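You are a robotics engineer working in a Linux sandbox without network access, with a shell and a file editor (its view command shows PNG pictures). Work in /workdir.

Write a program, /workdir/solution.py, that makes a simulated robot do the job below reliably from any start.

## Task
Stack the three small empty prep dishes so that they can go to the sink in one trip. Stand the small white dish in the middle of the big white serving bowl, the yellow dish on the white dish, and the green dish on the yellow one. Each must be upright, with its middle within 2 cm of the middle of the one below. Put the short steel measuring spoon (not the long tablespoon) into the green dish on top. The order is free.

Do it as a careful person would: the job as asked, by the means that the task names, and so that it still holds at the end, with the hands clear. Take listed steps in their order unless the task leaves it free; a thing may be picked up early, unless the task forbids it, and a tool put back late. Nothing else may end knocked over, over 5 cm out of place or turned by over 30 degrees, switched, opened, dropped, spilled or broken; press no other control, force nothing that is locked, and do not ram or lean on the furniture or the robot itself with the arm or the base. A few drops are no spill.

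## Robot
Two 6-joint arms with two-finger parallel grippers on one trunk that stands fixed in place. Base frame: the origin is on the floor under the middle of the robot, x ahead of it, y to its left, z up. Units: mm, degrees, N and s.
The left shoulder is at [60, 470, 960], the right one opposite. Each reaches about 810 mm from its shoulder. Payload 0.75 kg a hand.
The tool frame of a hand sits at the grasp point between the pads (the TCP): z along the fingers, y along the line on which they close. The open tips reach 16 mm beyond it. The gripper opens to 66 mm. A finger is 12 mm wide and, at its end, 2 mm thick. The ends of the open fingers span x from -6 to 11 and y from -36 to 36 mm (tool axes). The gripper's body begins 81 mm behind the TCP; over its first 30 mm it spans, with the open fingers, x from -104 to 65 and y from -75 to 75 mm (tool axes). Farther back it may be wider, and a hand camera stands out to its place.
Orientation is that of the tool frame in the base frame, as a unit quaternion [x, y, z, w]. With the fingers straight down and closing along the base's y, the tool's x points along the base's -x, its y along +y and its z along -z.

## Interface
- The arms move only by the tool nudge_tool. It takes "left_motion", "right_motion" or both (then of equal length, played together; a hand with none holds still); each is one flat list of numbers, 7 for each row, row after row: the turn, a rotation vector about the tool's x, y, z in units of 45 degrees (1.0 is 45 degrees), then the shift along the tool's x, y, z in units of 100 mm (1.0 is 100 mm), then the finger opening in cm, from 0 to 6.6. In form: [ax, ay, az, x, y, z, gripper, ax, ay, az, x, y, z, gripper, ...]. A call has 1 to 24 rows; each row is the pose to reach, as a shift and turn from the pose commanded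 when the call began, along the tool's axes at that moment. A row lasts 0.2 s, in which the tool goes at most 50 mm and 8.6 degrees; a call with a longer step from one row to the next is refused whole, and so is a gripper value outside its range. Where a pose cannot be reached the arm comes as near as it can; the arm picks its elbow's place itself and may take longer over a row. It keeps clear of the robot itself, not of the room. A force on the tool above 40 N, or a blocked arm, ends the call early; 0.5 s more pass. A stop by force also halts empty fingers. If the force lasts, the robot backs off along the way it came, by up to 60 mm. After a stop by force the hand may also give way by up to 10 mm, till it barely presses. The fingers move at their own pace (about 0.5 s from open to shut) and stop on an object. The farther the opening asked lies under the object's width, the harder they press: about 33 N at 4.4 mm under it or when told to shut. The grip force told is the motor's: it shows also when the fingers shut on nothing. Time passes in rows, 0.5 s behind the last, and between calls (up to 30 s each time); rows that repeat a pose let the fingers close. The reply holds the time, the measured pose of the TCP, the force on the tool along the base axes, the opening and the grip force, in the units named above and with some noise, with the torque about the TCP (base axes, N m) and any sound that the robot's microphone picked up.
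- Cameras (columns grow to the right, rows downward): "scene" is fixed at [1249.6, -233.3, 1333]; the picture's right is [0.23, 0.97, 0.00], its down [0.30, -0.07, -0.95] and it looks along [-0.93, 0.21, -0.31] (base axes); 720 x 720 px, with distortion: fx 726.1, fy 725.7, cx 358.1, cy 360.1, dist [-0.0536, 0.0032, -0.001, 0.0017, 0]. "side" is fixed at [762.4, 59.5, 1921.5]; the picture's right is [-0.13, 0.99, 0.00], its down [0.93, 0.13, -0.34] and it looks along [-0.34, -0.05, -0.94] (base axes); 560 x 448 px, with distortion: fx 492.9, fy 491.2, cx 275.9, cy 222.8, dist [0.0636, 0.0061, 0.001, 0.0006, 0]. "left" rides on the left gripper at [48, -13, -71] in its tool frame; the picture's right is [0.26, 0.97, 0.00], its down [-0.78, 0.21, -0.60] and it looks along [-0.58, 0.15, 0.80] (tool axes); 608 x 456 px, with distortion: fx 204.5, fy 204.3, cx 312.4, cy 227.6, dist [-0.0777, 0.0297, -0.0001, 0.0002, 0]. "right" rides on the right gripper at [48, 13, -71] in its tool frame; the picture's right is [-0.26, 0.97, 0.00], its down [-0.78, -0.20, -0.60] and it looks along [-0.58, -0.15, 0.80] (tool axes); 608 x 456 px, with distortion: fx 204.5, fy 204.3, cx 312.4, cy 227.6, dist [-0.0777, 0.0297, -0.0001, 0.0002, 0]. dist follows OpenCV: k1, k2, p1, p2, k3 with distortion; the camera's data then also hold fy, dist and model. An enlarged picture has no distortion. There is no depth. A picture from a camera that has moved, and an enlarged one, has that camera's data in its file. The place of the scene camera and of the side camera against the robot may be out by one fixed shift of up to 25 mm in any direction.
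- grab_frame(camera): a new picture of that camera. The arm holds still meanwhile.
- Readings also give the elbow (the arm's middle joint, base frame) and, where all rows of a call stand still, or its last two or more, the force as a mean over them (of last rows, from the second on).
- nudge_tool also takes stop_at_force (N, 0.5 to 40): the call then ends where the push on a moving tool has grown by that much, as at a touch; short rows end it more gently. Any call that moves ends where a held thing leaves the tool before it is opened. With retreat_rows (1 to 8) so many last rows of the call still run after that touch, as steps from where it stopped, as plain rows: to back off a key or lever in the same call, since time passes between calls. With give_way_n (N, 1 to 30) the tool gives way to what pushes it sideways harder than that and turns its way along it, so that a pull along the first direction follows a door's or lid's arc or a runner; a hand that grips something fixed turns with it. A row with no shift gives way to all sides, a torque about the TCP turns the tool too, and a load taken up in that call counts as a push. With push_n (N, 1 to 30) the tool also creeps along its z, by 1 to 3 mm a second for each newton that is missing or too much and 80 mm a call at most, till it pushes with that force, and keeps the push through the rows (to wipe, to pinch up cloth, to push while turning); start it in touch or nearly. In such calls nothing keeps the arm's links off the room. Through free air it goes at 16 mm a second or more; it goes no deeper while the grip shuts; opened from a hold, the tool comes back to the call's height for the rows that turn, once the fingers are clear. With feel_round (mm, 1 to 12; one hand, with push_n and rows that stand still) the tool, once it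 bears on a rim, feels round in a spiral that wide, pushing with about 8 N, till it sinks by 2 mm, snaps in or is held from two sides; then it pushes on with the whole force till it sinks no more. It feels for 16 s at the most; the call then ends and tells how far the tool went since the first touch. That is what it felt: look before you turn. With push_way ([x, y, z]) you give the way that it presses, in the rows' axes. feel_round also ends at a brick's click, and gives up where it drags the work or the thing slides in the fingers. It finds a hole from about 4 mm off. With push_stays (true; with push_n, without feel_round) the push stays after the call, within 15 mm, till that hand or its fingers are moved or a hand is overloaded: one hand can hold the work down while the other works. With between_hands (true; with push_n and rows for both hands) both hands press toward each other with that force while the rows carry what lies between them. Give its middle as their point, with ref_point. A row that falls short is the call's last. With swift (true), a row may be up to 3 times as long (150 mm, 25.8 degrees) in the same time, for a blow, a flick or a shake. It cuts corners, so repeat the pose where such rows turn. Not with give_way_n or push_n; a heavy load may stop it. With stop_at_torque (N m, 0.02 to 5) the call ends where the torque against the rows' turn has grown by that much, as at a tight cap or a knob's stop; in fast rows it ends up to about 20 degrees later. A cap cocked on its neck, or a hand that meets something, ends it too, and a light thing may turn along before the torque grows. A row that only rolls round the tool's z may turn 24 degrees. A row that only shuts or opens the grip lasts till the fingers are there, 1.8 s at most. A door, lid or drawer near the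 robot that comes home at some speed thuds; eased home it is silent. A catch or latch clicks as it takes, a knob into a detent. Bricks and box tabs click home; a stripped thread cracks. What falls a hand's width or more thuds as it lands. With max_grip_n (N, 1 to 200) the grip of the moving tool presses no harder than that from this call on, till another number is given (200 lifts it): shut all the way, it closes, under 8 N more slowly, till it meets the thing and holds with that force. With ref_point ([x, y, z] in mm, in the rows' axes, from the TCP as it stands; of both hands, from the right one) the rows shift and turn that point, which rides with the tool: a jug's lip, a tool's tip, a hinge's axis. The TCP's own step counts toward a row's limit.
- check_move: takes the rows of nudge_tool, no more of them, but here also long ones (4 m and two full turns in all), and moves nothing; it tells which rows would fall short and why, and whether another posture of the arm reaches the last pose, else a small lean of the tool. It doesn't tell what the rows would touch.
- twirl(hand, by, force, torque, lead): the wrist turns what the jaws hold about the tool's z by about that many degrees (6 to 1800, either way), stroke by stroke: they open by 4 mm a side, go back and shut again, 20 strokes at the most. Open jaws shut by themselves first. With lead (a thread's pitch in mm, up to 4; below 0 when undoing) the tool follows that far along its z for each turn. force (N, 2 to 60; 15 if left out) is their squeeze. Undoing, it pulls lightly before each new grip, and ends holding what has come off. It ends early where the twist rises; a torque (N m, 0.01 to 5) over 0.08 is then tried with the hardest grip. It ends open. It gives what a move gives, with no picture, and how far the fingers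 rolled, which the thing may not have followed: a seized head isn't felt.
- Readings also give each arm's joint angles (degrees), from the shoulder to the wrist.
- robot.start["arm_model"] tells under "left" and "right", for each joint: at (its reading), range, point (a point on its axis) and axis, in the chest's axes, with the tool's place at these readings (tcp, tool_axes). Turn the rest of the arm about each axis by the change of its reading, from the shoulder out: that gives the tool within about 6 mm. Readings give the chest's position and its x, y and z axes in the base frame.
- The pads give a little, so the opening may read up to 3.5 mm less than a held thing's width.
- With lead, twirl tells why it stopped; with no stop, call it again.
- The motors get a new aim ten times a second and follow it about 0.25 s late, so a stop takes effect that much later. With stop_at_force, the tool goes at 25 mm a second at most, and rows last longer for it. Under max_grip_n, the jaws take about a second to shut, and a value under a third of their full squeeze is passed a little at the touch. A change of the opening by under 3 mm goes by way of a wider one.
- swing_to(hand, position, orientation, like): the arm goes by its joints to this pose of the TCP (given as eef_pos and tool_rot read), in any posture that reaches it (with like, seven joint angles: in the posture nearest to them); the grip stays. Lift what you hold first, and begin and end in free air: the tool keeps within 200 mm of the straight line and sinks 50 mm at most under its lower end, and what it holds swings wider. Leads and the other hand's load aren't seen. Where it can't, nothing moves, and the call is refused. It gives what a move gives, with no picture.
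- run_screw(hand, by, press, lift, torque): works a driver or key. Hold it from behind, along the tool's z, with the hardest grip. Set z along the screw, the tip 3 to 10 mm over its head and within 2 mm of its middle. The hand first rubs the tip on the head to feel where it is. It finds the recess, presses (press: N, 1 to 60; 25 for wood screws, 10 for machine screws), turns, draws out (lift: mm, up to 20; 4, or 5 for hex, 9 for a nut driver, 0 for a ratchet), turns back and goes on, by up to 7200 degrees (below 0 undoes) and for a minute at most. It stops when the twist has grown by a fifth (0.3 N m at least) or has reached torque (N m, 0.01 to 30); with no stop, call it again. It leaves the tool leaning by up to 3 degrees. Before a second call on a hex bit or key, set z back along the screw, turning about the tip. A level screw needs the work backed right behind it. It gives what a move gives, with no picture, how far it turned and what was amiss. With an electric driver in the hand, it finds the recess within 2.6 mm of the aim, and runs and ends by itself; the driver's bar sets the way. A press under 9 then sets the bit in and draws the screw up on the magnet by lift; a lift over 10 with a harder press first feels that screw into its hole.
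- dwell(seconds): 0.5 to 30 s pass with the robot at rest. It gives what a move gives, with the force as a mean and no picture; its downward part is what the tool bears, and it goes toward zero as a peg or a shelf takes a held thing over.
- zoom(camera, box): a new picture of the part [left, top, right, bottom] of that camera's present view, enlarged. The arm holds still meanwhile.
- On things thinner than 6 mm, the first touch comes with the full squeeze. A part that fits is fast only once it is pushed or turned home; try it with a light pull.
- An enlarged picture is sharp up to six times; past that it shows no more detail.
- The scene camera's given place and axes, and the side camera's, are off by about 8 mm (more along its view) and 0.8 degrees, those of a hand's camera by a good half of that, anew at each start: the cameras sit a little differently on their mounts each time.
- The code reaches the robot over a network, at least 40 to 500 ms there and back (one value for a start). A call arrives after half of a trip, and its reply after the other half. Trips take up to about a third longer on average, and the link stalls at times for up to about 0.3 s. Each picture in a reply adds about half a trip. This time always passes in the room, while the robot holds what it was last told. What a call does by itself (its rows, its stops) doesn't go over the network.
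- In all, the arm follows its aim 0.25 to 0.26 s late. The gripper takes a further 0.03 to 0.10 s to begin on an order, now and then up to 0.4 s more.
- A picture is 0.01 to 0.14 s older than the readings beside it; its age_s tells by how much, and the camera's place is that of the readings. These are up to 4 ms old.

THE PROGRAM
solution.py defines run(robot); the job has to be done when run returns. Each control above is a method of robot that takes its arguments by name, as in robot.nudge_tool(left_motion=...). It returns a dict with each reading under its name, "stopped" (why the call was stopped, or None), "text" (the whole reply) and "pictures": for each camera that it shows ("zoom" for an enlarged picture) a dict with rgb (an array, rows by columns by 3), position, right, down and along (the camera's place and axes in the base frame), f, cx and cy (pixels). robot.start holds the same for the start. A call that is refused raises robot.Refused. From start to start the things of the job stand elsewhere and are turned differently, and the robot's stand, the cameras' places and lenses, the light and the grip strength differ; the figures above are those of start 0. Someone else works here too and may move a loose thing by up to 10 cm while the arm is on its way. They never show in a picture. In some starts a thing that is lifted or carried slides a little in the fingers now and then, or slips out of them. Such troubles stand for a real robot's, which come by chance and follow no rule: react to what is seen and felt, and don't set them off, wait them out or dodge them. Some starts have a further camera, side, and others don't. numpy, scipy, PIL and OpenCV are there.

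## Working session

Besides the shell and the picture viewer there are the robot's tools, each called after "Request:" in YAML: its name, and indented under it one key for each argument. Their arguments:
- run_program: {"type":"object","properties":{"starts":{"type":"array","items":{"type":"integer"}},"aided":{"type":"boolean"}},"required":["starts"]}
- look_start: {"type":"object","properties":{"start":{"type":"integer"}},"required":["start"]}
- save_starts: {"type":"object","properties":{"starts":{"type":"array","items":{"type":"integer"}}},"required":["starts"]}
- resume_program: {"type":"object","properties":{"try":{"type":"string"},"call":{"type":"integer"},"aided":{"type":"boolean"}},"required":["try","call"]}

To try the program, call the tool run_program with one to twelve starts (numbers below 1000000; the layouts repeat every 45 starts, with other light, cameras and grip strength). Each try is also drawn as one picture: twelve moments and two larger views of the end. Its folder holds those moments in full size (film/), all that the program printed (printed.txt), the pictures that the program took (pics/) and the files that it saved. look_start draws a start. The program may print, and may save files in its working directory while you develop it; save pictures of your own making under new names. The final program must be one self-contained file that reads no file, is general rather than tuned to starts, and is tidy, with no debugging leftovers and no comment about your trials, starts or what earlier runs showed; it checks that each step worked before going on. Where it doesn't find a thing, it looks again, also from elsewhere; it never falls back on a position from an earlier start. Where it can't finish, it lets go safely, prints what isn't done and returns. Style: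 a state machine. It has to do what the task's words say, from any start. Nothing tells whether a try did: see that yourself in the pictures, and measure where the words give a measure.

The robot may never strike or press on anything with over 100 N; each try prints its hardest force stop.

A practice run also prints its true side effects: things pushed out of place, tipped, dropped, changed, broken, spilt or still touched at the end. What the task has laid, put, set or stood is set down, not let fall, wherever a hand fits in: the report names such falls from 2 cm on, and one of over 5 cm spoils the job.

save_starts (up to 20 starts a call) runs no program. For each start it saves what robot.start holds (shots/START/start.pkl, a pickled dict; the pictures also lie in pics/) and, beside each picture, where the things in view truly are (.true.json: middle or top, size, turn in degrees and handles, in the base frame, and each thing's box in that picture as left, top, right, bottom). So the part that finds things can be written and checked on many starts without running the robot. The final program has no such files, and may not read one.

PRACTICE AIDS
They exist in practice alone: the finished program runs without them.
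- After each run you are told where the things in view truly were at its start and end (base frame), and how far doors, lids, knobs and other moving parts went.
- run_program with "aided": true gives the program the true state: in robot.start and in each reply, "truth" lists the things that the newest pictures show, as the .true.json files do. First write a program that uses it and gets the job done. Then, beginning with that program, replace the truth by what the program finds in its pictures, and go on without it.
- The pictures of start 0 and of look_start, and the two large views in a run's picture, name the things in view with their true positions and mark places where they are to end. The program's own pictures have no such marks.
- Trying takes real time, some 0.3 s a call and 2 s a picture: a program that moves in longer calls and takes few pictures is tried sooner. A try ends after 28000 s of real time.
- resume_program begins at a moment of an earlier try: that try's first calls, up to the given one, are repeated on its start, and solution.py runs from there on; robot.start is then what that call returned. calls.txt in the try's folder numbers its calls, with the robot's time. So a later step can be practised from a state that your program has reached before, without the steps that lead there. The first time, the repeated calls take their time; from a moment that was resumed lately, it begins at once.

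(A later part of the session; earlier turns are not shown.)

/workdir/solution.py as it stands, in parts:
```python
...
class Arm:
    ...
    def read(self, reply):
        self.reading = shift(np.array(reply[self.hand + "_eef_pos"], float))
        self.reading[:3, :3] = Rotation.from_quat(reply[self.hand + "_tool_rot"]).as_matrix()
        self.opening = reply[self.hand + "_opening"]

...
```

```bash
cd /workdir && cat src/c_plan.py src/d_vision.py
```

```text
# ---------------------------------------------------------------------------------------- planning

APPROACH_OPENING, HOVER = 30.0, 40.0
UNFIT = 100.0  # a plan that costs this much breaks a limit
AROUND = turn(UP, np.arange(0, 360, 5))
SPOON_PINCH = along_handle(np.array(-27.0))
BOWL_PULL, STAGGER = 41.0, 7.0
BOWL_GRIPS = shift([119, 0, -18]) @ turn(LEFT, 195) @ turn(UP, [-90, 90]) @ shift(-FINGERTIP)


def box_points(low, high):
    grid = np.stack(np.meshgrid(*[np.linspace(a, b, int((b - a) / 16) + 2) for a, b in zip(low, high)]), -1).reshape(-1, 3)
    return grid[(np.isclose(grid, low) | np.isclose(grid, high)).sum(1) >= 2]


def body_points(hand):
    """The edges of the gripper's rail, camera, camera arm, motor and wrist in the tool frame."""
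    y = -13 * SIDE[hand]
    boxes = [((-20, -75, -96), (20, 75, -79)), ((45, y - 10, -88), (65, y + 10, -67)), ((20, y - 10, -98), (55, y + 10, -88)),
             ((-110, -25, -135), (-60, 25, -95)), ((-32, -35, -220), (32, 35, -92))]
    return np.vstack([box_points(*box) for box in boxes])


def finger_corners(opening, behind):
    """For each finger, the four corners of its section at these distances behind the tip."""
    flanks = np.maximum(-1.5 - 0.35 * behind, -29), 8.4 + 0.2 * behind
    faces = 0.35 + 0.1 * behind, np.minimum(2.4 + 0.44 * behind, 23)
    return np.array([[[x, side * (opening / 2 + y), FINGERTIP[2] - behind] for x in flanks for y in faces]
                     for side in (-1, 1)]).transpose(0, 3, 1, 2)


def section_distance(section):
    """Distance to the wall of a round thing, as a table over radius and height."""
    wall = np.vstack([np.linspace(a, b, 40) for a, b in zip(section, section[1:])])
    return cKDTree(wall).query(np.moveaxis(np.mgrid[0:190, -160:60], 0, -1))[0] - 3


BODY = {hand: body_points(hand) for hand in HANDS}
FINGERS = finger_corners(APPROACH_OPENING, np.array([0, 8, 16, 26, 38, 50, 65])).reshape(-1, 3)
WALL_DISTANCE = {"bowl": section_distance(BOWL_SECTION), "dish": section_distance(DISH_SECTION)}
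DISH_POINTS = apply(AROUND[::6], np.array([[DISH_RADIUS, 0, 0], [DISH_WALL, 0, -DISH_HEIGHT]])).reshape(-1, 3)
BOWL_POINTS = apply(AROUND[::2], np.insert(BOWL_SECTION, 1, 0, 1)).reshape(-1, 3)
SPOON_POINTS = np.vstack([SPOON_HEAD + SPOON_HEAD_AXES * np.vstack([AROUND[::6, :3, 0], -UP]), along_handle(np.arange(-62.0, 27, 8))])


def shape_points(name):
    return {"spoon": SPOON_POINTS, "bowl": BOWL_POINTS}.get(name, DISH_POINTS)


def shape_parts(name):
    """The shape in convex pieces."""
    return np.split(SPOON_POINTS, [13]) if name == "spoon" else [shape_points(name)]


def clearance(points, things):
    """The least distance of each set of points from the walls of these bowls and dishes."""
    least = np.full(points.shape[:-2], 60.0)
    for name, pose in things.items():
        if name != "spoon":
            local = points - place(pose)
            radius = np.clip(np.hypot(local[..., 0], local[..., 1]) + 0.5, 0, 189).astype(int)
            height = np.clip(local[..., 2] + 160.5, 0, 219).astype(int)
            least = np.minimum(least, WALL_DISTANCE["bowl" if name == "bowl" else "dish"][radius, height].min(-1))
    return least


def clear_of_bowl(name, pose, bowl):
    """The level shift that brings a thing beside the bowl out from under its flare."""
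    away = (place(pose) - place(bowl)) * FLAT
    overlap = BOWL_RADIUS + 10 - norm((apply(pose, shape_points(name)) - place(bowl)) * FLAT).min()
    return unit(away) * max(overlap, 0) * (norm(away) > 105 and pose[2, 3] < RESTING_LEVEL[name] + 20)


def backed_off(arm, tool, axis, height):
    """The tool withdrawn from a thing: along the thing's axis till it is out of its mouth, then upward."""
    out = np.minimum(height, HOVER)[..., None] * (axis - UP)
    return arm.raised(shift(out * FLAT) @ tool, height + out[..., 2])


def squeeze(room, tight, ample):
    """A cost that grows as the room shrinks from ample to tight, and leaps if there is less."""
    return (np.maximum(ample - room, 0) / (ample - tight)) ** 2 + UNFIT * (room < tight) * (1 + (tight - room) / 10)


def posture_cost(arm, poses):
    joints = arm.joints(poses)
    margin = np.degrees(np.minimum(joints - JOINT_RANGE[0], JOINT_RANGE[1] - joints)).min(-1)
    spare = STRETCH - norm(arm.wrist(poses))
    return (3 * squeeze(spare, 0, 50) + 4 * squeeze(spare, 0, 18) + squeeze(margin, 0, 12)
            + 0.1 * joints[..., 5] ** 2 + 0.3 * joints[..., 3] ** 2)


def grips(name):
    """Tool poses in the frame of a thing that hold it, each with a cost.

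    A dish is pinched by its wall; fingers that lie deep and aslant on its curve tend to wedge it round.
    The spoon is pinched where its handle is wide and low, for there it does not roll over; the fingertips
    touch the counter and the camera looks at its head.
    """
    options = []
    if name == "spoon":
        for tilt in range(-30, 41, 10):
            for roll in (-16, -8, 0, 8, 16):
                tool = turn(AHEAD, roll) @ turn(LEFT, tilt) @ turn(AHEAD, 180)
                tip = (SPOON_PINCH + 4 * tool[:3, 2]) * FLAT + 5 * abs(tool[2, 0]) * UP
                options.append((shift(tip) @ tool @ shift(-FINGERTIP), (tilt / 20) ** 2 + (roll / 8) ** 2))
    else:
        for side in (-1, 1):
            for tilt in range(10, 56, 3):
                for depth in (18, 15, 12):
                    tip = np.array([depth * np.tan(np.radians(tilt)) / 2, side * DISH_WALL, -depth])
                    wedge = (depth + 12 * np.sin(np.radians(tilt))) / np.cos(np.radians(tilt)) ** 2 / (2 * DISH_WALL)
                    cost = ((tilt - 10) / 30) ** 2 + (max(wedge - 0.46, 0) / 0.18) ** 2 + ((18 - depth) / 5) ** 2
                    options.append((shift(tip) @ turn(LEFT, 180 - tilt) @ shift(-FINGERTIP), cost))
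    return sorted(options, key=lambda option: option[1])


def stagger(name, things):
    """The level direction in which a thing's weight should lie off the middle of its support.

    A dish's foot is hardly wider than the mouth below, so it never covers all of it, and a load toward the
    gap tips it in. Small steps that all go the same way keep the load away from every gap.
    """
    support = SUPPORT[name]
    if support == "bowl":
        return np.zeros(3)
    way = 2 * unit((SHOULDER["left"] - place(things[support])) * FLAT)
    return unit(way + (place(things[support]) - place(things["white"])) * FLAT)


def seat(name, things):
    """The pose in which a dish is to stand in the stack."""
    return shift(place(things[SUPPORT[name]]) + SEAT[SUPPORT[name]] * UP + STAGGER * stagger(name, things))


def berths(name, things):
    """The poses, with their costs, in which a thing may be let go on its support."""
    if name != "spoon":
        options = [(gap * UP, gap / 2) for gap in (0, 4, 8)]
        if SUPPORT[name] == "bowl":
            options += [(8 * unit((SHOULDER[hand] - place(things["bowl"])) * FLAT) + 4 * UP, 7.0) for hand in HANDS]
        offsets, costs = zip(*options)
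        return (seat(name, things) @ shift(offsets)[:, None] @ AROUND).reshape(-1, 4, 4), np.repeat(costs, len(AROUND))
    poses, costs = [], []
    crosswise = 2 * (AROUND[:, :3, 0] @ stagger(name, things) - 0.15) ** 2
    for pitch in (38, 48, 58):
        for roll in range(-180, 180, 20):
            lying = shift([13, 0, 20 - DISH_DEPTH]) @ turn(LEFT, pitch) @ turn(AHEAD, roll) @ shift(-SPOON_HEAD)
            poses.append(shift(place(things[SUPPORT[name]])) @ AROUND @ lying)
            costs.append(((pitch - 38) / 14) ** 2 + min(abs(roll) / 35, 2) ** 2 + crosswise)
    return np.concatenate(poses), np.concatenate(costs)


def stances(name, pose):
    """The poses that a thing cannot be told from, with their costs."""
    if name == "spoon":
        return pose @ shift(SPOON_PINCH) @ turn(UP, [-8, 0, 8]) @ shift(-SPOON_PINCH), np.array([2.0, 0.0, 2.0])
    return pose @ AROUND, np.zeros(len(AROUND))


def landings(name, pose):
    """The poses in which a thing may be let go on the counter; if need be, a dish comes down on the edge of its foot."""
    poses, costs = stances(name, pose)
    leans, edge = np.arange(0.0, 1 if name == "spoon" else 19, 6), np.array([-DISH_WALL, 0, -DISH_HEIGHT])
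    poses = poses @ (shift(edge) @ turn(LEFT, -leans) @ shift(-edge))[:, None]
    return poses.reshape(-1, 4, 4), (costs + leans[:, None]).ravel()


class Planner:
    """Chooses tool poses that the arm reaches well and whose way down from above is free."""

    def __init__(self, arms, things, clutter):
        self.arms, self.things, self.clutter = arms, things, clutter
        self.shunned = []  # places where the fingers have met something unseen

    def crowding(self, arm, name, tools, grip):
        heights, resting = np.array([0.0, 12, 25, 40, 60, 85, 120]), tools[0] @ np.linalg.inv(grip)
        tipped = name in DISHES and lean(resting) > 20
        ways = backed_off(arm, tools[:, None], resting[:3, 2] if tipped else UP, heights)
        others = {other: pose for other, pose in self.things.items() if other != name}
        body, fingers = apply(ways, BODY[arm.hand]), apply(ways, FINGERS)
        load = apply(ways[:, 1:] @ np.linalg.inv(grip), shape_points(name)) + clear_of_bowl(name, resting, self.things["bowl"])
        room = np.minimum(clearance(body, others), body[..., 2].min(-1) - COUNTER - 5).min(1)
        cost = 4 * squeeze(room, 3, 22) + 2 * squeeze(clearance(fingers, others).min(1), 2, 14)
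        cost += squeeze(clearance(load, {} if tipped else others).min(1), 0, 6) + 4 * self.clutter.under(body[:, 0])
        if name in DISHES:
            cost += 6 * ramp(self.clutter.under(fingers[:, 0]), 0.3, 0.8)
        return cost + 12 * sum(norm(place(tools) - spot) < 35 for spot in self.shunned)

    def cheapest(self, arm, name, grip, poses, costs, limit=UNFIT):
        """The best tool pose that holds the thing by this grip in one of these poses, and its cost."""
        tools = poses @ grip
        near = (norm(arm.wrist(tools)) < STRETCH + (0 if limit <= UNFIT else np.inf)) & (tools[:, 2, 2] < 0)
        if not near.any():
            return None, np.inf
        tools = tools[near]
        costs = costs[near] + posture_cost(arm, tools)
        order, best = np.argsort(costs), (None, np.inf)
        for batch in np.split(order, range(12, len(order), 12)):
            if not costs[batch[0]] < min(best[1], limit):
                break
            total = costs[batch] + self.crowding(arm, name, tools[batch], grip)
            if total.min() < min(best[1], limit):
                best = tools[batch[total.argmin()]], total.min()
        return best

    def transfer(self, name, start, goals):
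        """The cheapest way to take a thing from start to one of the goals: cost, hand, grip, pick pose."""
        best = (UNFIT, None, None, None)
        for arm in self.arms.values():
            for grip, cost in grips(name):
                pick, more = self.cheapest(arm, name, grip, *stances(name, start), best[0] - cost)
                if cost + more < best[0]:
                    cost += more + self.cheapest(arm, name, grip, *goals, best[0] - cost - more)[1]
                    if cost < best[0]:
                        best = (cost, arm.hand, grip, pick)
        return best

    def forecast(self, names):
        """What it costs to stack these things in turn, as far as their places are known."""
        things, total = dict(self.things), 0.0
        planner = Planner(self.arms, things, self.clutter)
        for name in names:
            if name in things:
                total += min(planner.transfer(name, things[name], berths(name, things))[0], 25.0)
            if name != "spoon":
                things[name] = seat(name, things)
        return total


# ------------------------------------------------------------------------------------------ vision

# How strongly a step in red, green and blue, and any step in brightness, speaks for an edge of a thing.
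EDGE = {"white": (-0.5, -0.5, 1.0, 0.7), "bowl": (-0.5, -0.5, 1.0, 0.4), "yellow": (0.4, 0.4, -0.8, 0.0),
        "green": (-1.3, 0.8, -0.1, 0.0), "bright": (0.4, 0.4, 0.2, 0.0), "dark": (-0.4, -0.4, -0.2, 0.0)}
RIM_ROUNDING, FOOT_RADIUS, SHOULDER_RADIUS, GLAZE_RADIUS = 2.5, 42.5, 43.3, 42.0


def ramp(value, low, high):
    return np.clip((value - low) / (high - low), 0, 1)


class View:
    """A picture with its camera, and a record of what stands in the way."""

    def __init__(self, picture, correction=np.eye(4), arm=None):
        self.arm = arm  # that bears the camera
        self.rgb = cv2.GaussianBlur(np.asarray(picture["rgb"], np.float32), (0, 0), 0.7)
        camera = shift(np.array(picture["position"], float))
        camera[:3, :3] = np.array([picture["right"], picture["down"], picture["along"]]).T
        self.camera = correction @ camera
        self.focal = np.array([picture["f"], picture.get("fy", picture["f"])])
        self.centre = np.array([picture["cx"], picture["cy"]])
        self.distortion = list(picture.get("dist", np.zeros(5)))[:4]
        self.depth = np.full(self.rgb.shape[:2], 1e5, np.float32)
        self.counter = np.array([1.3, 1.07, 0.63])

    @property
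    def eye(self):
        return place(self.camera)

    def project(self, points):
        local = (points - self.eye) @ self.camera[:3, :3]
        x, y = np.moveaxis(np.clip(local[..., :2] / np.maximum(local[..., 2:], 1e-3), -2.5, 2.5), -1, 0)
        k1, k2, p1, p2 = self.distortion
        r = x * x + y * y
        gain = 1 + k1 * np.minimum(r, 4) + k2 * np.minimum(r, 4) ** 2
        return np.stack([x * gain + 2 * p1 * x * y + p2 * (r + 2 * x * x),
                         y * gain + 2 * p2 * x * y + p1 * (r + 2 * y * y)], -1) * self.focal + self.centre

    @staticmethod
    def sample(image, pixels):
        pixels = pixels.astype(np.float32).reshape(len(pixels), -1, 2)
        return cv2.remap(image, pixels[..., 0], pixels[..., 1], cv2.INTER_LINEAR, borderMode=cv2.BORDER_REPLICATE)

    def sees(self, points):
        pixels, size = self.project(points), np.array(self.depth.shape[::-1])
        column, row = np.moveaxis(np.clip(pixels, 0, size - 1).astype(int), -1, 0)
        return ((pixels > 3) & (pixels < size - 4)).all(-1) & (norm(points - self.eye) < self.depth[row, column])

    def frame(self, points):
        """The part of the picture that holds these points: left, top, right, bottom."""
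        pixels, size = self.project(points), np.array(self.depth.shape[::-1])
        low = np.clip(pixels.min(0), 0, size - 30)
        return [int(value) for value in (*low, *np.clip(pixels.max(0), low + 30, size))]

    def cover(self, points, wholly=False):
        """Note that the convex body with these corners hides what lies behind it, or all within its outline."""
        mask = np.zeros(self.depth.shape, np.uint8)
        cv2.fillConvexPoly(mask, cv2.convexHull(self.project(points).astype(np.int32)), 1)
        mask = cv2.dilate(mask, np.ones((7, 7), np.uint8)) > 0
        self.depth[mask] = np.minimum(self.depth[mask], 0 if wholly else norm(points - self.eye).mean())

    def cover_fingers(self, tool, opening):
        for finger in finger_corners(opening, np.arange(0, 80, 8)):
            for near, far in zip(finger, finger[1:]):
                self.cover(apply(tool, np.vstack([near, far])))


def edge_set(points, tangents, outward, look, keep=slice(None)):
    return np.hstack([points, tangents, outward, np.tile(EDGE[look], (len(points), 1))])[keep]


def outline(name, eye):
    """The edges of a dish or the bowl as seen from eye, in its own frame."""
    distance, height = norm(eye * FLAT), eye[2]
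    radial = (turn(UP, bearing(eye) + 2.5) @ AROUND)[:, :3, 0]
    tangent = np.cross(UP, radial)

    def contour(radius, z, toward):
        middle = radial * radius + z * UP
        side = unit(np.cross(tangent, middle - eye))
        side *= np.sign((side * toward).sum(1))[:, None]
        return middle + RIM_ROUNDING * side, tangent, side

    near = radial @ eye > (BOWL_RADIUS if name == "bowl" else DISH_RADIUS)
    outward = radial - UP * np.where(near, 1, -1)[:, None] * np.sign(height)
    if name == "bowl":
        return edge_set(*contour(BOWL_RADIUS - RIM_ROUNDING, -RIM_ROUNDING, outward), name)
    edges = [edge_set(*contour(FOOT_RADIUS - RIM_ROUNDING, RIM_ROUNDING - DISH_HEIGHT, radial - UP), name,
                      near != (height < -DISH_HEIGHT))]
    if name == "white":
        edges.append(edge_set(*contour(DISH_WALL, -RIM_ROUNDING, radial + UP), name, near != (height > 0)))
        edges.append(edge_set(*contour(DISH_WALL, -RIM_ROUNDING, UP - radial), "bright", near & (height > 5)))
    else:
        inward = UP * np.where(near, 1, -1)[:, None] - radial
        edges.append(edge_set(radial * GLAZE_RADIUS, tangent, inward, name, near | (height > 0.35 * distance)))
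    if distance > DISH_RADIUS + 15:
        z = np.r_[-4, -7, np.linspace(-14, 4 - DISH_HEIGHT, 9)]
        radius = np.interp(z, [-DISH_HEIGHT, -10, -8], [FOOT_RADIUS, SHOULDER_RADIUS, DISH_RADIUS])
        for side in (-1, 1):
            normal = turn(UP, bearing(eye) + side * np.degrees(np.arccos(radius / distance)))[:, :3, 0]
            points = normal * radius[:, None] + z[:, None] * UP
            at_rim = points + (eye - points) * (-z / np.maximum(height - z, 1))[:, None]
            edges.append(edge_set(points, np.tile(UP, (len(z), 1)), normal, name,
                                  (norm(at_rim * FLAT) > DISH_RADIUS - 0.5) | (height < 0)))
    return np.vstack(edges)


def fingertip_outline(view, tool, opening):
    """The edges of both fingertips in the tool frame."""
    edges = []
    for finger in finger_corners(opening, np.array([0, 24])):
        corners = finger.reshape(-1, 3)
        hull = cv2.convexHull(view.project(apply(tool, corners)).astype(np.float32), returnPoints=False)[:, 0]
        for a, b in zip(corners[hull], corners[np.roll(hull, 1)]):
            if max(a[2], b[2]) > FINGERTIP[2] - 1:
                points = a + (b - a) * np.linspace(0.12, 0.88, int(norm(b - a) / 1.5))[:, None]
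                edges.append(edge_set(points, 0 * points + b - a, points - corners.mean(0), "dark"))
    return np.vstack(edges)


def edge_offsets(view, pose, edges, reach):
    """Search across each edge: its normal in the picture, the pixels to the best step, and how clear that is."""
    points, tangents, outward = (edges[:, i:i + 3] for i in (0, 3, 6))
    pixels = view.project(apply(pose, points))
    along = unit(view.project(apply(pose, points + 0.2 * unit(tangents))) - pixels)
    across = along[:, ::-1] * [1, -1]
    across *= np.sign(((view.project(apply(pose, points + 0.2 * unit(outward))) - pixels) * across).sum(1))[:, None]
    steps = np.arange(-reach - 1.5, reach + 1.6, 0.5)
    line = pixels[:, None] + across[:, None] * steps[:, None]
    profile = sum(view.sample(view.rgb, line + along[:, None] * side) for side in (-1.5, 0, 1.5)) / 3
    change = (profile[:, :-4] - profile[:, 4:]) / (profile.mean((1, 2), keepdims=True) + 10)
    response = (change / view.counter * edges[:, None, 9:12]).sum(2) + edges[:, 12:] * np.abs(change.mean(2))
    left, middle, right, steps = response[:, :-2], response[:, 1:-1], response[:, 2:], steps[3:-3]
    peaks = np.maximum(middle, 0) * (middle >= left) * (middle >= right)
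    best = np.arange(len(edges)), (peaks * np.exp(-(steps / reach) ** 2)).argmax(1)
    fine = (right - left)[best] / np.maximum((2 * middle - left - right)[best], 1e-6) / 4
    return across, steps[best[1]] + np.clip(fine, -0.5, 0.5), peaks[best] ** 2 / (peaks[best] ** 2 + 0.06 ** 2)


@dataclass
class Sighting:
    pose: np.ndarray
    quality: float  # the share of the visible outline that lies on an edge in the picture
    score: float
    doubt: np.ndarray = None  # the covariance of the pose, as a twist


def fit_edges(view, edges_for, guess, doubt, start, reaches=(8, 6, 4, 3, 2, 2)):
    """Move an outline from start onto the picture's edges. doubt: mm and degrees by which guess may be off."""
    stiffness = np.repeat([doubt[0], np.radians(doubt[1])], 3) ** -2.0
    pose = start
    for reach in reaches:
        edges = edges_for(pose)
        if len(edges) < 14:
            return None
        across, offset, clarity = edge_offsets(view, pose, edges, reach)
        points = apply(pose, edges[:, :3])
        moves = [*np.eye(3), *[np.cross(axis, points - place(pose)) / 50 for axis in np.eye(3)]]
        slopes = np.stack([((view.project(points + 0.1 * move) - view.project(points)) * across).sum(1) for move in moves], 1)
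        slopes *= [10, 10, 10, 500, 500, 500]
        back, spread, step = twist(pose, guess), max(reach / 3, 0.6), np.zeros(6)
        for width in (3, 1.5, 1, 1):
            weight = clarity / (1 + ((offset - slopes @ step) / (width * spread)) ** 2) ** 2 / (2 * spread) ** 2
            covariance = np.linalg.inv(slopes.T * weight @ slopes + np.diag(stiffness))
            step = covariance @ (slopes.T * weight @ offset + stiffness * back)
        pose = moved(pose, step)
    support = (clarity * np.exp(-((offset - slopes @ step) / 1.2) ** 2)).sum()
    return Sighting(pose, support / len(edges), support / (len(edges) + 12) - 0.01 * stiffness @ (back - step) ** 2, covariance)


def best_fit(view, edges_for, guess, doubt, step):
    """The best fit from starts all round the guess, so many mm from it, and then all round that fit."""
    offsets = step * np.vstack([np.zeros(3), np.eye(3), -np.eye(3), 1.2 * (np.mgrid[:2, :2, :2].reshape(3, -1).T * 2 - 1)])
    best = Sighting(guess, 0.0, 0.0)
    for _ in range(2):
        fits = [fit_edges(view, edges_for, guess, doubt, shift(offset) @ best.pose) for offset in offsets]
        best = max([best, *filter(None, fits)], key=lambda fit: fit.score)
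    return best


def track(view, name, guess, millimetres=10.0, degrees=4.0, bowl=None):
    """Measure a dish or the bowl near its guessed pose; a dish in the bowl also by the bowl, which is so far from it."""
    def edges_for(pose):
        eye = place(relative(pose, view.camera))
        edges = outline(name, eye)
        if bowl is not None:
            edges = np.vstack([edges, outline("bowl", eye - bowl) + np.r_[bowl, np.zeros(10)]])
        return edges[view.sees(apply(pose, edges[:, :3]))]

    return best_fit(view, edges_for, guess, (millimetres, degrees), min(0.6 * millimetres, 7))


def track_held(view, name, guess, tool):
    """Measure a dish in the fingers, between which it may have swung round."""
    hinge, fits = tool @ shift(FINGERTIP - 8 * UP), []
    for angle in (0, -9, -18, 9):
        fits.append(track(view, name, hinge @ turn(LEFT, angle) @ np.linalg.inv(hinge) @ guess, 6, 6))
        if fits[-1].quality > 0.65:
            break
    return max(fits, key=lambda fit: fit.score)


def fingertips(view, tool, opening):
    """Where the picture shows the tool to be."""
    edges = fingertip_outline(view, tool, opening)
    return best_fit(view, lambda pose: edges, tool, (6, 0.01), 4)
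```

```bash
cd /workdir && cat src/e_search.py
```

```text
# ------------------------------------------------------------------------------------------ search

WORK_AREA = (180, 830), (-640, 640)
CLEAR_SIGHT = 680.0  # how far a hand's camera shows small things well


def blur(image, sigma):
    return cv2.GaussianBlur(image, (0, 0), sigma)


def scatter(states, spread, count):
    """These states and so many more round each of them."""
    noise = np.random.default_rng(0).normal(size=(count,) + np.atleast_2d(states).shape)
    return np.vstack([states, *(states + spread * noise)])


def summit(score, states, steps):
    """The best state that can be climbed to from the better of these states, and its score."""
    for scale in np.geomspace(1, 0.2, 5):
        best = states[np.argsort(-score(states))[:int(np.sqrt(len(states)) / 3)]]
        states = scatter(best, scale * np.array(steps), 30)
    scores = score(states)
    return states[scores.argmax()], scores.max()


def counter_grid(step, area=WORK_AREA):
    """Points on the counter, as rows along x and columns along y."""
    (x0, x1), (y0, y1) = area
    return np.stack(np.broadcast_arrays(*np.ogrid[x0:x1:step, y0:y1:step], COUNTER), -1)


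def counter_colour(view):
    """The counter's colour in this camera, free of its brightness."""
    points = counter_grid(12, ((330, 720), (-420, 420))).reshape(-1, 3)
    colours = view.sample(view.rgb, view.project(points[view.sees(points)]))[:, 0] + 3
    return np.median(colours / colours.mean(1, keepdims=True), 0)


@lru_cache(maxsize=1)
def colour_maps(view):
    """How surely each pixel is white, yellow, green or bare counter, judged against the counter's colour."""
    red, green, blue = np.moveaxis(np.log((view.rgb + 3) / view.counter), -1, 0)
    light = view.rgb.mean(2) / np.percentile(view.rgb.mean(2), 85)
    white = ramp(blue - red, 0.04, 0.16) * ramp(blue - red, 0.8, 0.6) * ramp(green - red, 0.32, 0.2)
    maps = {"white": white * ramp(light, 0.15, 0.3), "bowl": white * ramp(light, 0.45, 0.65),
            "yellow": ramp(red - blue, 0.5, 0.9), "green": ramp(green - red, 0.18, 0.35),
            "bare": ramp(np.abs(blue - red), 0.45, 0.35) * ramp(np.abs(green - red), 0.18, 0.13) * ramp(light, 0.25, 0.4)}
    return {colour: share.astype(np.float32) for colour, share in maps.items()}


def ring(radius, z, degrees):
    return turn(UP, np.array(degrees, float))[:, :3, 0] * radius + z * UP


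def colour_match(view, name, poses, shaded=False):
    """How well the colours fit a dish or the bowl in each of these poses, with its mouth in view, which may be shaded."""
    maps, eyes = colour_maps(view), place(relative(poses, view.camera))
    facing = poses @ turn(UP, bearing(eyes))

    def share(colour, *rings):
        points = apply(facing, np.vstack(rings))
        seen = view.sees(points)
        values = view.sample(maps[colour], view.project(points))
        return np.where(seen.mean(1) > 0.35, (values * seen).sum(1) / np.maximum(seen.sum(1), 1), 0.5)

    far, near = range(90, 271, 30), range(-60, 61, 20)
    if name == "bowl":
        inside = share("bowl", ring(108, 0, range(0, 360, 15)), ring(75, 0, range(0, 360, 30)))
        return inside * (1 - share("white", ring(142, 0, far), ring(142, -BOWL_HEIGHT, near)))
    wall = share(name, *[ring(43, z, range(-50, 51, 25)) for z in (-8, -22, -36)])
    if name == "white":
        wall *= 1 - np.minimum(2 * sum(share(other, ring(44, -3, range(-100, 101, 20))) for other in DISHES[1:]), 1)
    mouth = ring(30, 0, range(0, 360, 40))
    if not shaded:
        return share("white", mouth) * wall * (1 - share(name, ring(57, 0, far), ring(57, -DISH_HEIGHT, near)))
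    beyond = share(name, ring(54, 8, far), ring(54, -8 - DISH_HEIGHT, near), ring(54, -15, [-85, 85]), ring(54, -35, [-85, 85]))
    return ramp(unit(eyes)[:, 2], 0.02, 0.14) * (1 - (name != "white") * share(name, mouth) ** 2) * wall * (1 - beyond)


def search(view, name, level, slack=10.0, area=WORK_AREA):
    """Find a dish or the bowl anywhere in the picture, its rim near this level; None if it is not there."""
    middles = counter_grid(12 if name == "bowl" else 7, area).reshape(-1, 3) * FLAT + level * UP
    middles = middles[view.sees(middles[:, None] + ring(BOWL_RADIUS * (name == "bowl"), 0, range(0, 360, 30))).mean(1) > 0.4]
    if not len(middles):
        return None
    match, found = colour_match(view, name, shift(middles)), []
    for _ in range(3):
        if match.max() < 0.35:
            break
        middle = middles[match.argmax()]
        match[norm(middles - middle) < 40] = 0
        seen = track(view, name, shift(middle), slack, 4)
        seen.score *= colour_match(view, name, seen.pose[None])[0]
        if seen.score > 0.25 and abs(seen.pose[2, 3] - level) < 3 * slack and lean(seen.pose) < 12:
            found.append(seen)
    return max(found, key=lambda seen: seen.score, default=None)


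class Grain:
    """The way of the edges in a view, as complex numbers of twice its angle, alike for a rise and a fall."""

    def __init__(self, view):
        self.view, colours = view, np.log(view.rgb + 8)
        channels = np.dstack([colours.mean(2), 1.5 * (colours[..., 2] - colours[..., 0])])
        slope = (cv2.Sobel(channels, -1, 1, 0) + 1j * cv2.Sobel(channels, -1, 0, 1)) / 8
        grain = -(slope ** 2).sum(2) / ((np.abs(slope) ** 2).sum(2) + 0.03 ** 2) * (view.depth > CLEAR_SIGHT)
        self.fine = np.dstack([grain.real, grain.imag]).astype(np.float32)
        self.coarse = blur(self.fine, 1.5)

    def at(self, image, points):
        return self.view.sample(image, self.view.project(points))

    def trace(self, grain, curves):
        """The way of the picture's edges along each curve, and that of the curve itself, mirrored."""
        pixels = self.view.project(curves)
        inside = ((pixels > 2) & (pixels < np.array(grain.shape[1::-1]) - 3)).all(-1)
        return self.view.sample(grain, pixels) @ [1, 1j] * inside, (unit(np.gradient(pixels, axis=1)) @ [1, -1j]) ** 2


# The rim, the near half of the foot and both flanks of a dish that is seen from along x.
DISH_CURVES = [ring(43, -1, range(0, 360, 18)), ring(42, 1 - DISH_HEIGHT, range(-70, 71, 14)),
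               *(ring(43.5, 0, [side]) - np.outer(range(4, 44, 7), UP) for side in (-80, 80))]


def tipped_dish(states):
    """Poses of a dish, from its middle, the bearing of its mouth and the degrees by which it leans."""
    return shift(states[:, :3]) @ turn(UP, states[:, 3]) @ turn(LEFT, states[:, 4]) @ shift(DISH_HEIGHT / 2 * UP)


def search_tipped(view, name, bowl):
    """Find a dish that leans or lies on its side, on the counter or in the bowl; None if there is none."""
    grain = Grain(view)
    coarse = blur(grain.coarse, 2)

    def score(states):
        poses = tipped_dish(states)
        facing = poses @ turn(UP, bearing(place(relative(poses, view.camera))))
        along = np.hstack([np.multiply(*grain.trace(coarse, apply(facing, curve))).real for curve in DISH_CURVES]).mean(1)
        lowest = apply(poses, DISH_POINTS)[..., 2].min(1) - COUNTER
        afloat = np.where(apart(poses, bowl) < BOWL_RADIUS - 15, np.minimum(lowest, 0), lowest)
        return along * colour_match(view, name, poses, True) * ramp(np.abs(afloat), 40, 10)

    middles = (counter_grid(12).reshape(-1, 1, 3) + np.outer([45, 85, 125], UP)).reshape(-1, 3)
    middles = middles[view.sees(middles) & ((middles[:, 2] < COUNTER + 50) | (apart(shift(middles), bowl) < BOWL_RADIUS))]
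    if not len(middles):
        return None
    colour = colour_maps(view)["bowl" if name == "white" else name]
    middles = middles[np.argsort(-grain.at(colour, middles[:, None] + DISH_POINTS * 0.6 + 14 * UP).mean(1))[:200]]
    states = np.array([[*middle, heading, tilt] for middle, heading, tilt in product(middles, range(0, 360, 20), (25, 45, 65, 85))])
    scores, found = score(states), []
    for _ in range(3):
        start = states[scores.argmax()]
        scores[(np.cos(np.radians(states[:, 3] - start[3])) > 0.5) & (norm(states[:, :3] - start[:3]) < 80)] = 0
        state, match = summit(score, scatter(start, [6, 6, 6, 8, 8], 600), [4, 4, 4, 6, 6])
        if match > 0.28:
            guesses = shift(np.outer([-0.15, 0, 0.1], state[:3] - view.eye)) @ tipped_dish(state[None])
            found.append(max((track(view, name, guess, 12, 12) for guess in guesses), key=lambda seen: seen.score))
            found[-1].score *= colour_match(view, name, found[-1].pose[None], True)[0]
    return max((seen for seen in found if seen.score > 0.42), key=lambda seen: seen.score, default=None)


STATIONS = np.r_[SPOON_SECTIONS[:3, 0], -54:27:4, SPOON_SECTIONS[8:, 0]]
ON_HEAD = np.r_[STATIONS, STATIONS[::-1]] > 27
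HEAD_POINTS = SPOON_HEAD + np.vstack([ring(radius, 0, range(0, 360, 180 // radius)) for radius in (2, 5, 9)])
BESIDE_HANDLE = np.vstack([along_handle(np.arange(-60.0, 20, 10)) + side * LEFT for side in (-13, 13)])
HALO_POINTS = np.vstack([SPOON_HEAD + ring(25, 0, range(-135, 136, 30)), BESIDE_HANDLE])


def sharpness(view):
    """How much the brightness changes from pixel to pixel."""
    grey = np.log(view.rgb + 8).mean(2)
    return blur(np.abs(grey - blur(grey, 1.5)), 1.5)


def spoon_outline(poses, eye):
    """The outline of the spoon in each of these poses, as seen from eye."""
    height, *axes = (np.interp(STATIONS, SPOON_SECTIONS[:, 0], column) for column in SPOON_SECTIONS.T[1:])
    middles, axes = np.c_[STATIONS, 0 * height, height], np.c_[0 * height, *axes]
    across = unit(np.cross(place(relative(poses, shift(eye))) - 10 * UP, AHEAD))[:, None]
    left, right = (middles + axes * unit(axes * np.minimum(side * across, [0, 1, -1e-6])) for side in (1, -1))
    return apply(poses, np.concatenate([left, right[:, ::-1]], 1))


def lying_spoon(states, eye):
    """Poses of the spoon on the counter, from its head's x and y, per cent more distance from eye, bearing and roll."""
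    x, y, farther, heading, roll = np.moveaxis(states, -1, 0)
    sin, cos = np.sin(np.radians(roll)), np.cos(np.radians(roll))
    head = np.stack([x, y, COUNTER + np.hypot(SPOON_HEAD_AXES[1] * sin, SPOON_HEAD[2] * cos)], -1)
    return (shift(head + (head - eye) * farther[..., None] / 100) @ turn(UP, heading)
            @ turn(LEFT, -4 * np.minimum(1 - cos, 1)) @ turn(AHEAD, roll) @ shift(-SPOON_HEAD))


class SpoonFinder(Grain):
    """Steel mirrors what is round it, so only the run of its edges and its glints tell the spoon."""

    def __init__(self, view):
        super().__init__(view)
        self.bare, self.blue = colour_maps(view)["bare"], np.log(view.rgb[..., 2] + 8)

    @staticmethod
    def closure(edges, ways):
        """How well the edges follow a loop; streaks that all run one way count for nothing."""
        return (edges * (ways - ways.mean(1, keepdims=True))).real.mean(1)

    def match(self, poses, grain):
        """How well head and handle both lie on edges, with no more of them beside the handle."""
        edges, ways = self.trace(grain, spoon_outline(poses, self.view.eye))
        beside = (self.at(grain, apply(poses, BESIDE_HANDLE)) @ [1, 1j]).mean(1) * ways[:, ~ON_HEAD].mean(1)
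        handle = (edges * ways).real[:, ~ON_HEAD].mean(1) - 0.7 * np.maximum(beside.real, 0)
        head = self.closure(edges[:, ON_HEAD], ways[:, ON_HEAD])
        return (head + handle) / 2 - np.abs(head - handle) / 4

    def likeness(self, pose):
        """How much a head in this pose glints, and how bare the counter is round the spoon."""
        head, halo = apply(pose, HEAD_POINTS), apply(pose, HALO_POINTS)
        shine = self.at(self.blue, head).max() - np.median(self.at(self.blue, halo))
        return (0.5 + 0.5 * ramp(shine, 0.1, 0.45)) * ramp(self.at(self.bare, halo).mean(), 0.3, 0.7)

    def heads(self, area):
        """Places where the head may be, with the spoon's roll: small rings for a flat one, glints for one on its side."""
        grid = counter_grid(3, area) + SPOON_HEAD[2] * UP
        seen = self.view.sees(grid) & (norm(grid - self.view.eye) < CLEAR_SIGHT)
        bare = ramp(blur(np.where(seen, self.at(self.bare, grid), 0.7), 7), 0.3, 0.7) * seen
        rings, sharp = np.zeros(seen.shape), self.at(sharpness(self.view), grid) * seen
        for row in np.flatnonzero(seen.any(1)):
            rings[row] = self.closure(*self.trace(self.coarse, grid[row, :, None] + ring(16, 2, range(0, 360, 18))))
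        for signs, count, rolls in ((rings * bare, 10, [0]), ((blur(sharp, 1.5) - blur(sharp, 6)) * bare ** 2, 5, [-90, 90])):
            peaks = (signs == cv2.dilate(signs, np.ones((7, 7)))) & (signs > 0)
            yield from product(grid[peaks][np.argsort(-signs[peaks])][:count], rolls)

    def lying(self, grain):
        """A score for the states of a spoon on the counter."""
        def score(states):
            return self.match(lying_spoon(states, self.view.eye), grain) - np.abs(states[:, 4]) / 3000 - (states[:, 2] / 40) ** 2
        return score

    def refine(self, state):
        """The best fit near this state; a spoon that has rolled over is given as if it lay flat."""
        rolled = bool(state[4])
        state, quality = summit(self.lying(self.fine), scatter(state, [9, 9, 3, 5, 15 * rolled], 7000), [1.5, 1.5, 1.5, 1.5, 6 * rolled])
        pose = lying_spoon(state, self.view.eye)
        flat = shift(apply(pose, SPOON_PINCH[None])[0] * FLAT + COUNTER * UP) @ turn(UP, state[3]) @ shift(-SPOON_PINCH * FLAT)
        return Sighting(flat, quality, quality * self.likeness(pose))

    def search(self, area):
        """What looks like the spoon on this part of the counter, the best first."""
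        starts = []
        for (x, y, _), roll in self.heads(area):
            states = np.array([[x, y, 0, heading, roll] for heading in range(0, 360, 4)])
            state, score = summit(self.lying(self.coarse), scatter(states, [3, 3, 0, 2, 0], 3), [2, 2, 0, 2, 0])
            starts.append((score * self.likeness(lying_spoon(state, self.view.eye)), state))
        best = sorted(starts, key=lambda start: -start[0])[:5]
        return sorted((self.refine(state) for _, state in best), key=lambda seen: -seen.score)

    def track(self, guess):
        """Measure the spoon near its guessed pose."""
        x, y, _ = apply(guess, SPOON_HEAD[None])[0]
        return max((self.refine(np.array([x, y, 0, bearing(guess[:3, 0]), roll])) for roll in (0, -90, 90)), key=lambda seen: seen.score)

    def on_edge(self, flat):
        """The pose of a spoon that has rolled on edge in the fingers, still level, from the one it would have if flat."""
        slide, heading, roll = scatter(np.array([[0, -15, -90], [0, 15, 90]]), [3, 3, 6], 1000).T
        poses = flat @ shift(SPOON_PINCH + slide[:, None] * AHEAD) @ turn(UP, heading) @ turn(AHEAD, roll) @ shift(-SPOON_PINCH)
        return poses[self.match(poses, self.fine).argmax()]


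def glint(view, dish):
    """How much sharp contrast there is in a dish's mouth: little on bare glaze, much on steel."""
    grid = np.stack(np.broadcast_arrays(*np.ogrid[-40:40:0.4, -40:40:0.4], 0.0), -1)
    grey = np.log(view.sample(view.rgb, view.project(apply(dish, grid))) + 8).mean(2)
    contrast = blur(np.abs(blur(grey, 1.5) - blur(grey, 6)), 3)
    return np.ptp(np.percentile(contrast[norm(grid) < 30], [50, 98]))


class Clutter:
    """A map of where the counter is bare (0), taken up (1) or not seen yet (NaN)."""
    STEP = 5

    def __init__(self):
        self.grid = counter_grid(self.STEP)
        self.taken = np.full(self.grid.shape[:2], np.nan, np.float32)
        self.seen_from = np.full(self.grid.shape[:2], CLEAR_SIGHT)

    def add(self, view):
        """Take over what this view shows, unless it has been seen from much nearer."""
        grey = np.log(view.rgb.mean(2) + 8)
        wiry = ramp(np.abs(grey - blur(grey, 2)), 0.04, 0.08)
        taken = cv2.dilate(np.maximum(1 - colour_maps(view)["bare"], wiry), np.ones((3, 3)))
        distance = norm(self.grid - view.eye)
        seen = view.sees(self.grid) & (distance < np.minimum(1.2 * self.seen_from, CLEAR_SIGHT))
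        self.taken[seen], self.seen_from[seen] = view.sample(taken, view.project(self.grid))[seen], distance[seen]

    def crowded(self, radius, unseen):
        """For each cell, the worst within so many mm."""
        disc = cv2.getStructuringElement(cv2.MORPH_ELLIPSE, (2 * int(radius / self.STEP) + 1,) * 2)
        return cv2.dilate(cv2.blur(np.nan_to_num(self.taken, nan=unseen), (3, 3)), disc)

    def under(self, points):
        """How likely each set of points is to meet something that lies on the counter."""
        cells = np.clip((points - self.grid[0, 0])[..., :2] / self.STEP + 0.5, 0, np.array(self.taken.shape) - 1).astype(int)
        return (self.crowded(10, 0.3)[cells[..., 0], cells[..., 1]] * ramp(points[..., 2] - COUNTER, 80, 55)).max(-1)

    def free_spots(self, radius):
        return self.grid[self.crowded(radius, 1.0) < 0.5]
```

```bash
cd /workdir && sed -n 296,342p src/f_job.py; python - <<'E'
import ast,re
src=open('solution.py').read()
t=ast.parse(src)
names=[]
for n in ast.walk(t):
    if isinstance(n,(ast.FunctionDef,ast.ClassDef)): names.append(n.name)
for n in t.body:
    if isinstance(n,ast.Assign):
        for x in ast.walk(n.targets[0]):
            if isinstance(x,ast.Name): names.append(x.id)
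    if isinstance(n,(ast.Import,ast.ImportFrom)):
        for a in n.names: names.append(a.asname or a.name)
for n in ast.walk(t):
    if isinstance(n,ast.Attribute) and isinstance(n.ctx,ast.Store): names.append(n.attr)
for n in sorted(set(names)):
    c=len(re.findall(r'\b'+n+r'\b',src))
    if c<2: print('unused',n)
# unused args / locals
for f in ast.walk(t):
    if isinstance(f,ast.FunctionDef):
        used={x.id for x in ast.walk(f) if isinstance(x,ast.Name) and isinstance(x.ctx,ast.Load)}
        st={x.id for x in ast.walk(f) if isinstance(x,ast.Name) and isinstance(x.ctx,ast.Store)}|{a.arg for a in f.args.args}
        for u in st-used-{'_','self'}: print(f.name,'unused local',u)
print(max(map(len,src.splitlines())))
E
grep -n "search(" solution.py; grep -n "print(" solution.py
```

```text
    # ---- planning

    def goals(self):
        """The poses in which the thing in work may be let go next."""
        if self.stopover is not None:
            return landings(self.name, self.stopover)
        return berths(self.name, self.things)

    def choose_berth(self):
        """Choose how to let the held thing go; if it cannot be stacked as it is held, it goes back where it was."""
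        tool, _ = self.planner.cheapest(self.arm, self.name, self.grip, *self.goals(), limit=np.inf)
        self.berth = tool @ np.linalg.inv(self.grip)
        if self.stopover is not None:
            return tool
        if self.arm.reaches(tool) and not self.spoon_turned():
            self.berth = shift(-place(self.things[SUPPORT[self.name]])) @ self.berth
            return tool
        self.stopover = self.origin
        return self.choose_berth()

    def plan_pull(self):
        """A way to slide the bowl that eases the rest of the job by much: cost, hand, grip, pose."""
        rest = [name for name in ORDER if name not in self.stack]
        best = (self.planner.forecast(rest) - (15 if self.stack else 5), None, None, None)
        loose = {name: pose for name, pose in self.things.items() if name in rest}
        facings = shift(place(self.things["bowl"])) @ AROUND
        for way in turn(UP, np.arange(130, 231, 25))[:, :3, 0] if best[0] > 3 else ():
            pull = shift(BOWL_PULL * way)
            after = {name: pose if name in rest else pull @ pose for name, pose in self.things.items()}
            onward = Planner(self.arms, after, self.clutter).forecast(rest)
            onward += 4 * squeeze(clearance(apply(after["bowl"], BOWL_POINTS), loose), 4, 20)
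            for arm, grip in product(self.arms.values(), BOWL_GRIPS):
                costs = 4 * (1 - facings[:, :3, 0] @ way) + posture_cost(arm, pull @ facings @ grip)
                tool, cost = self.planner.cheapest(arm, "bowl", grip, facings, costs)
                if onward + cost / 4 < best[0]:
                    best, self.pull = (onward + cost / 4, arm.hand, grip, tool), place(pull)
        return best

    def plan_direct(self):
        return self.planner.transfer(self.name, self.things[self.name], self.goals())

    def plan_stopover(self):
        """A free spot on the counter that one grip reaches and another goes on from."""
        name, best, goals = self.name, (UNFIT, None, None, None), self.goals()
        spots = self.clutter.free_spots(80 if name == "spoon" else 60) * FLAT + RESTING_LEVEL[name] * UP
        others = [(pose, 200 if other == "bowl" else 125) for other, pose in self.things.items() if other != name]
unused approach
unused grasp
unused inspect
unused locate
unused look_aside
unused pull_bowl
unused recover
unused survey
137
862:def search(view, name, level, slack=10.0, area=WORK_AREA):
1027:    def search(self, area):
1201:        seen = search(view, name, RESTING_LEVEL[name], 10 if view.arm else 20)
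1223:        guesses = sorted(SpoonFinder(self.without(view)).search(WORK_AREA), key=credit, reverse=True)
1229:                seen = max([finder.track(guess), *finder.search(around(guess, 130))], key=credit)
1157:                print(f"{state.name}: {trouble}")
1295:        print(f"The {name} is not to be seen.")
1547:        print(f"No way is free to bring the {self.name} to its place.")
1602:            print(f"The {name} cannot be held.")
1731:        print("Not in place: " + ", ".join(missing) if missing else "The dishes are stacked and the spoon is in the green one.")
```

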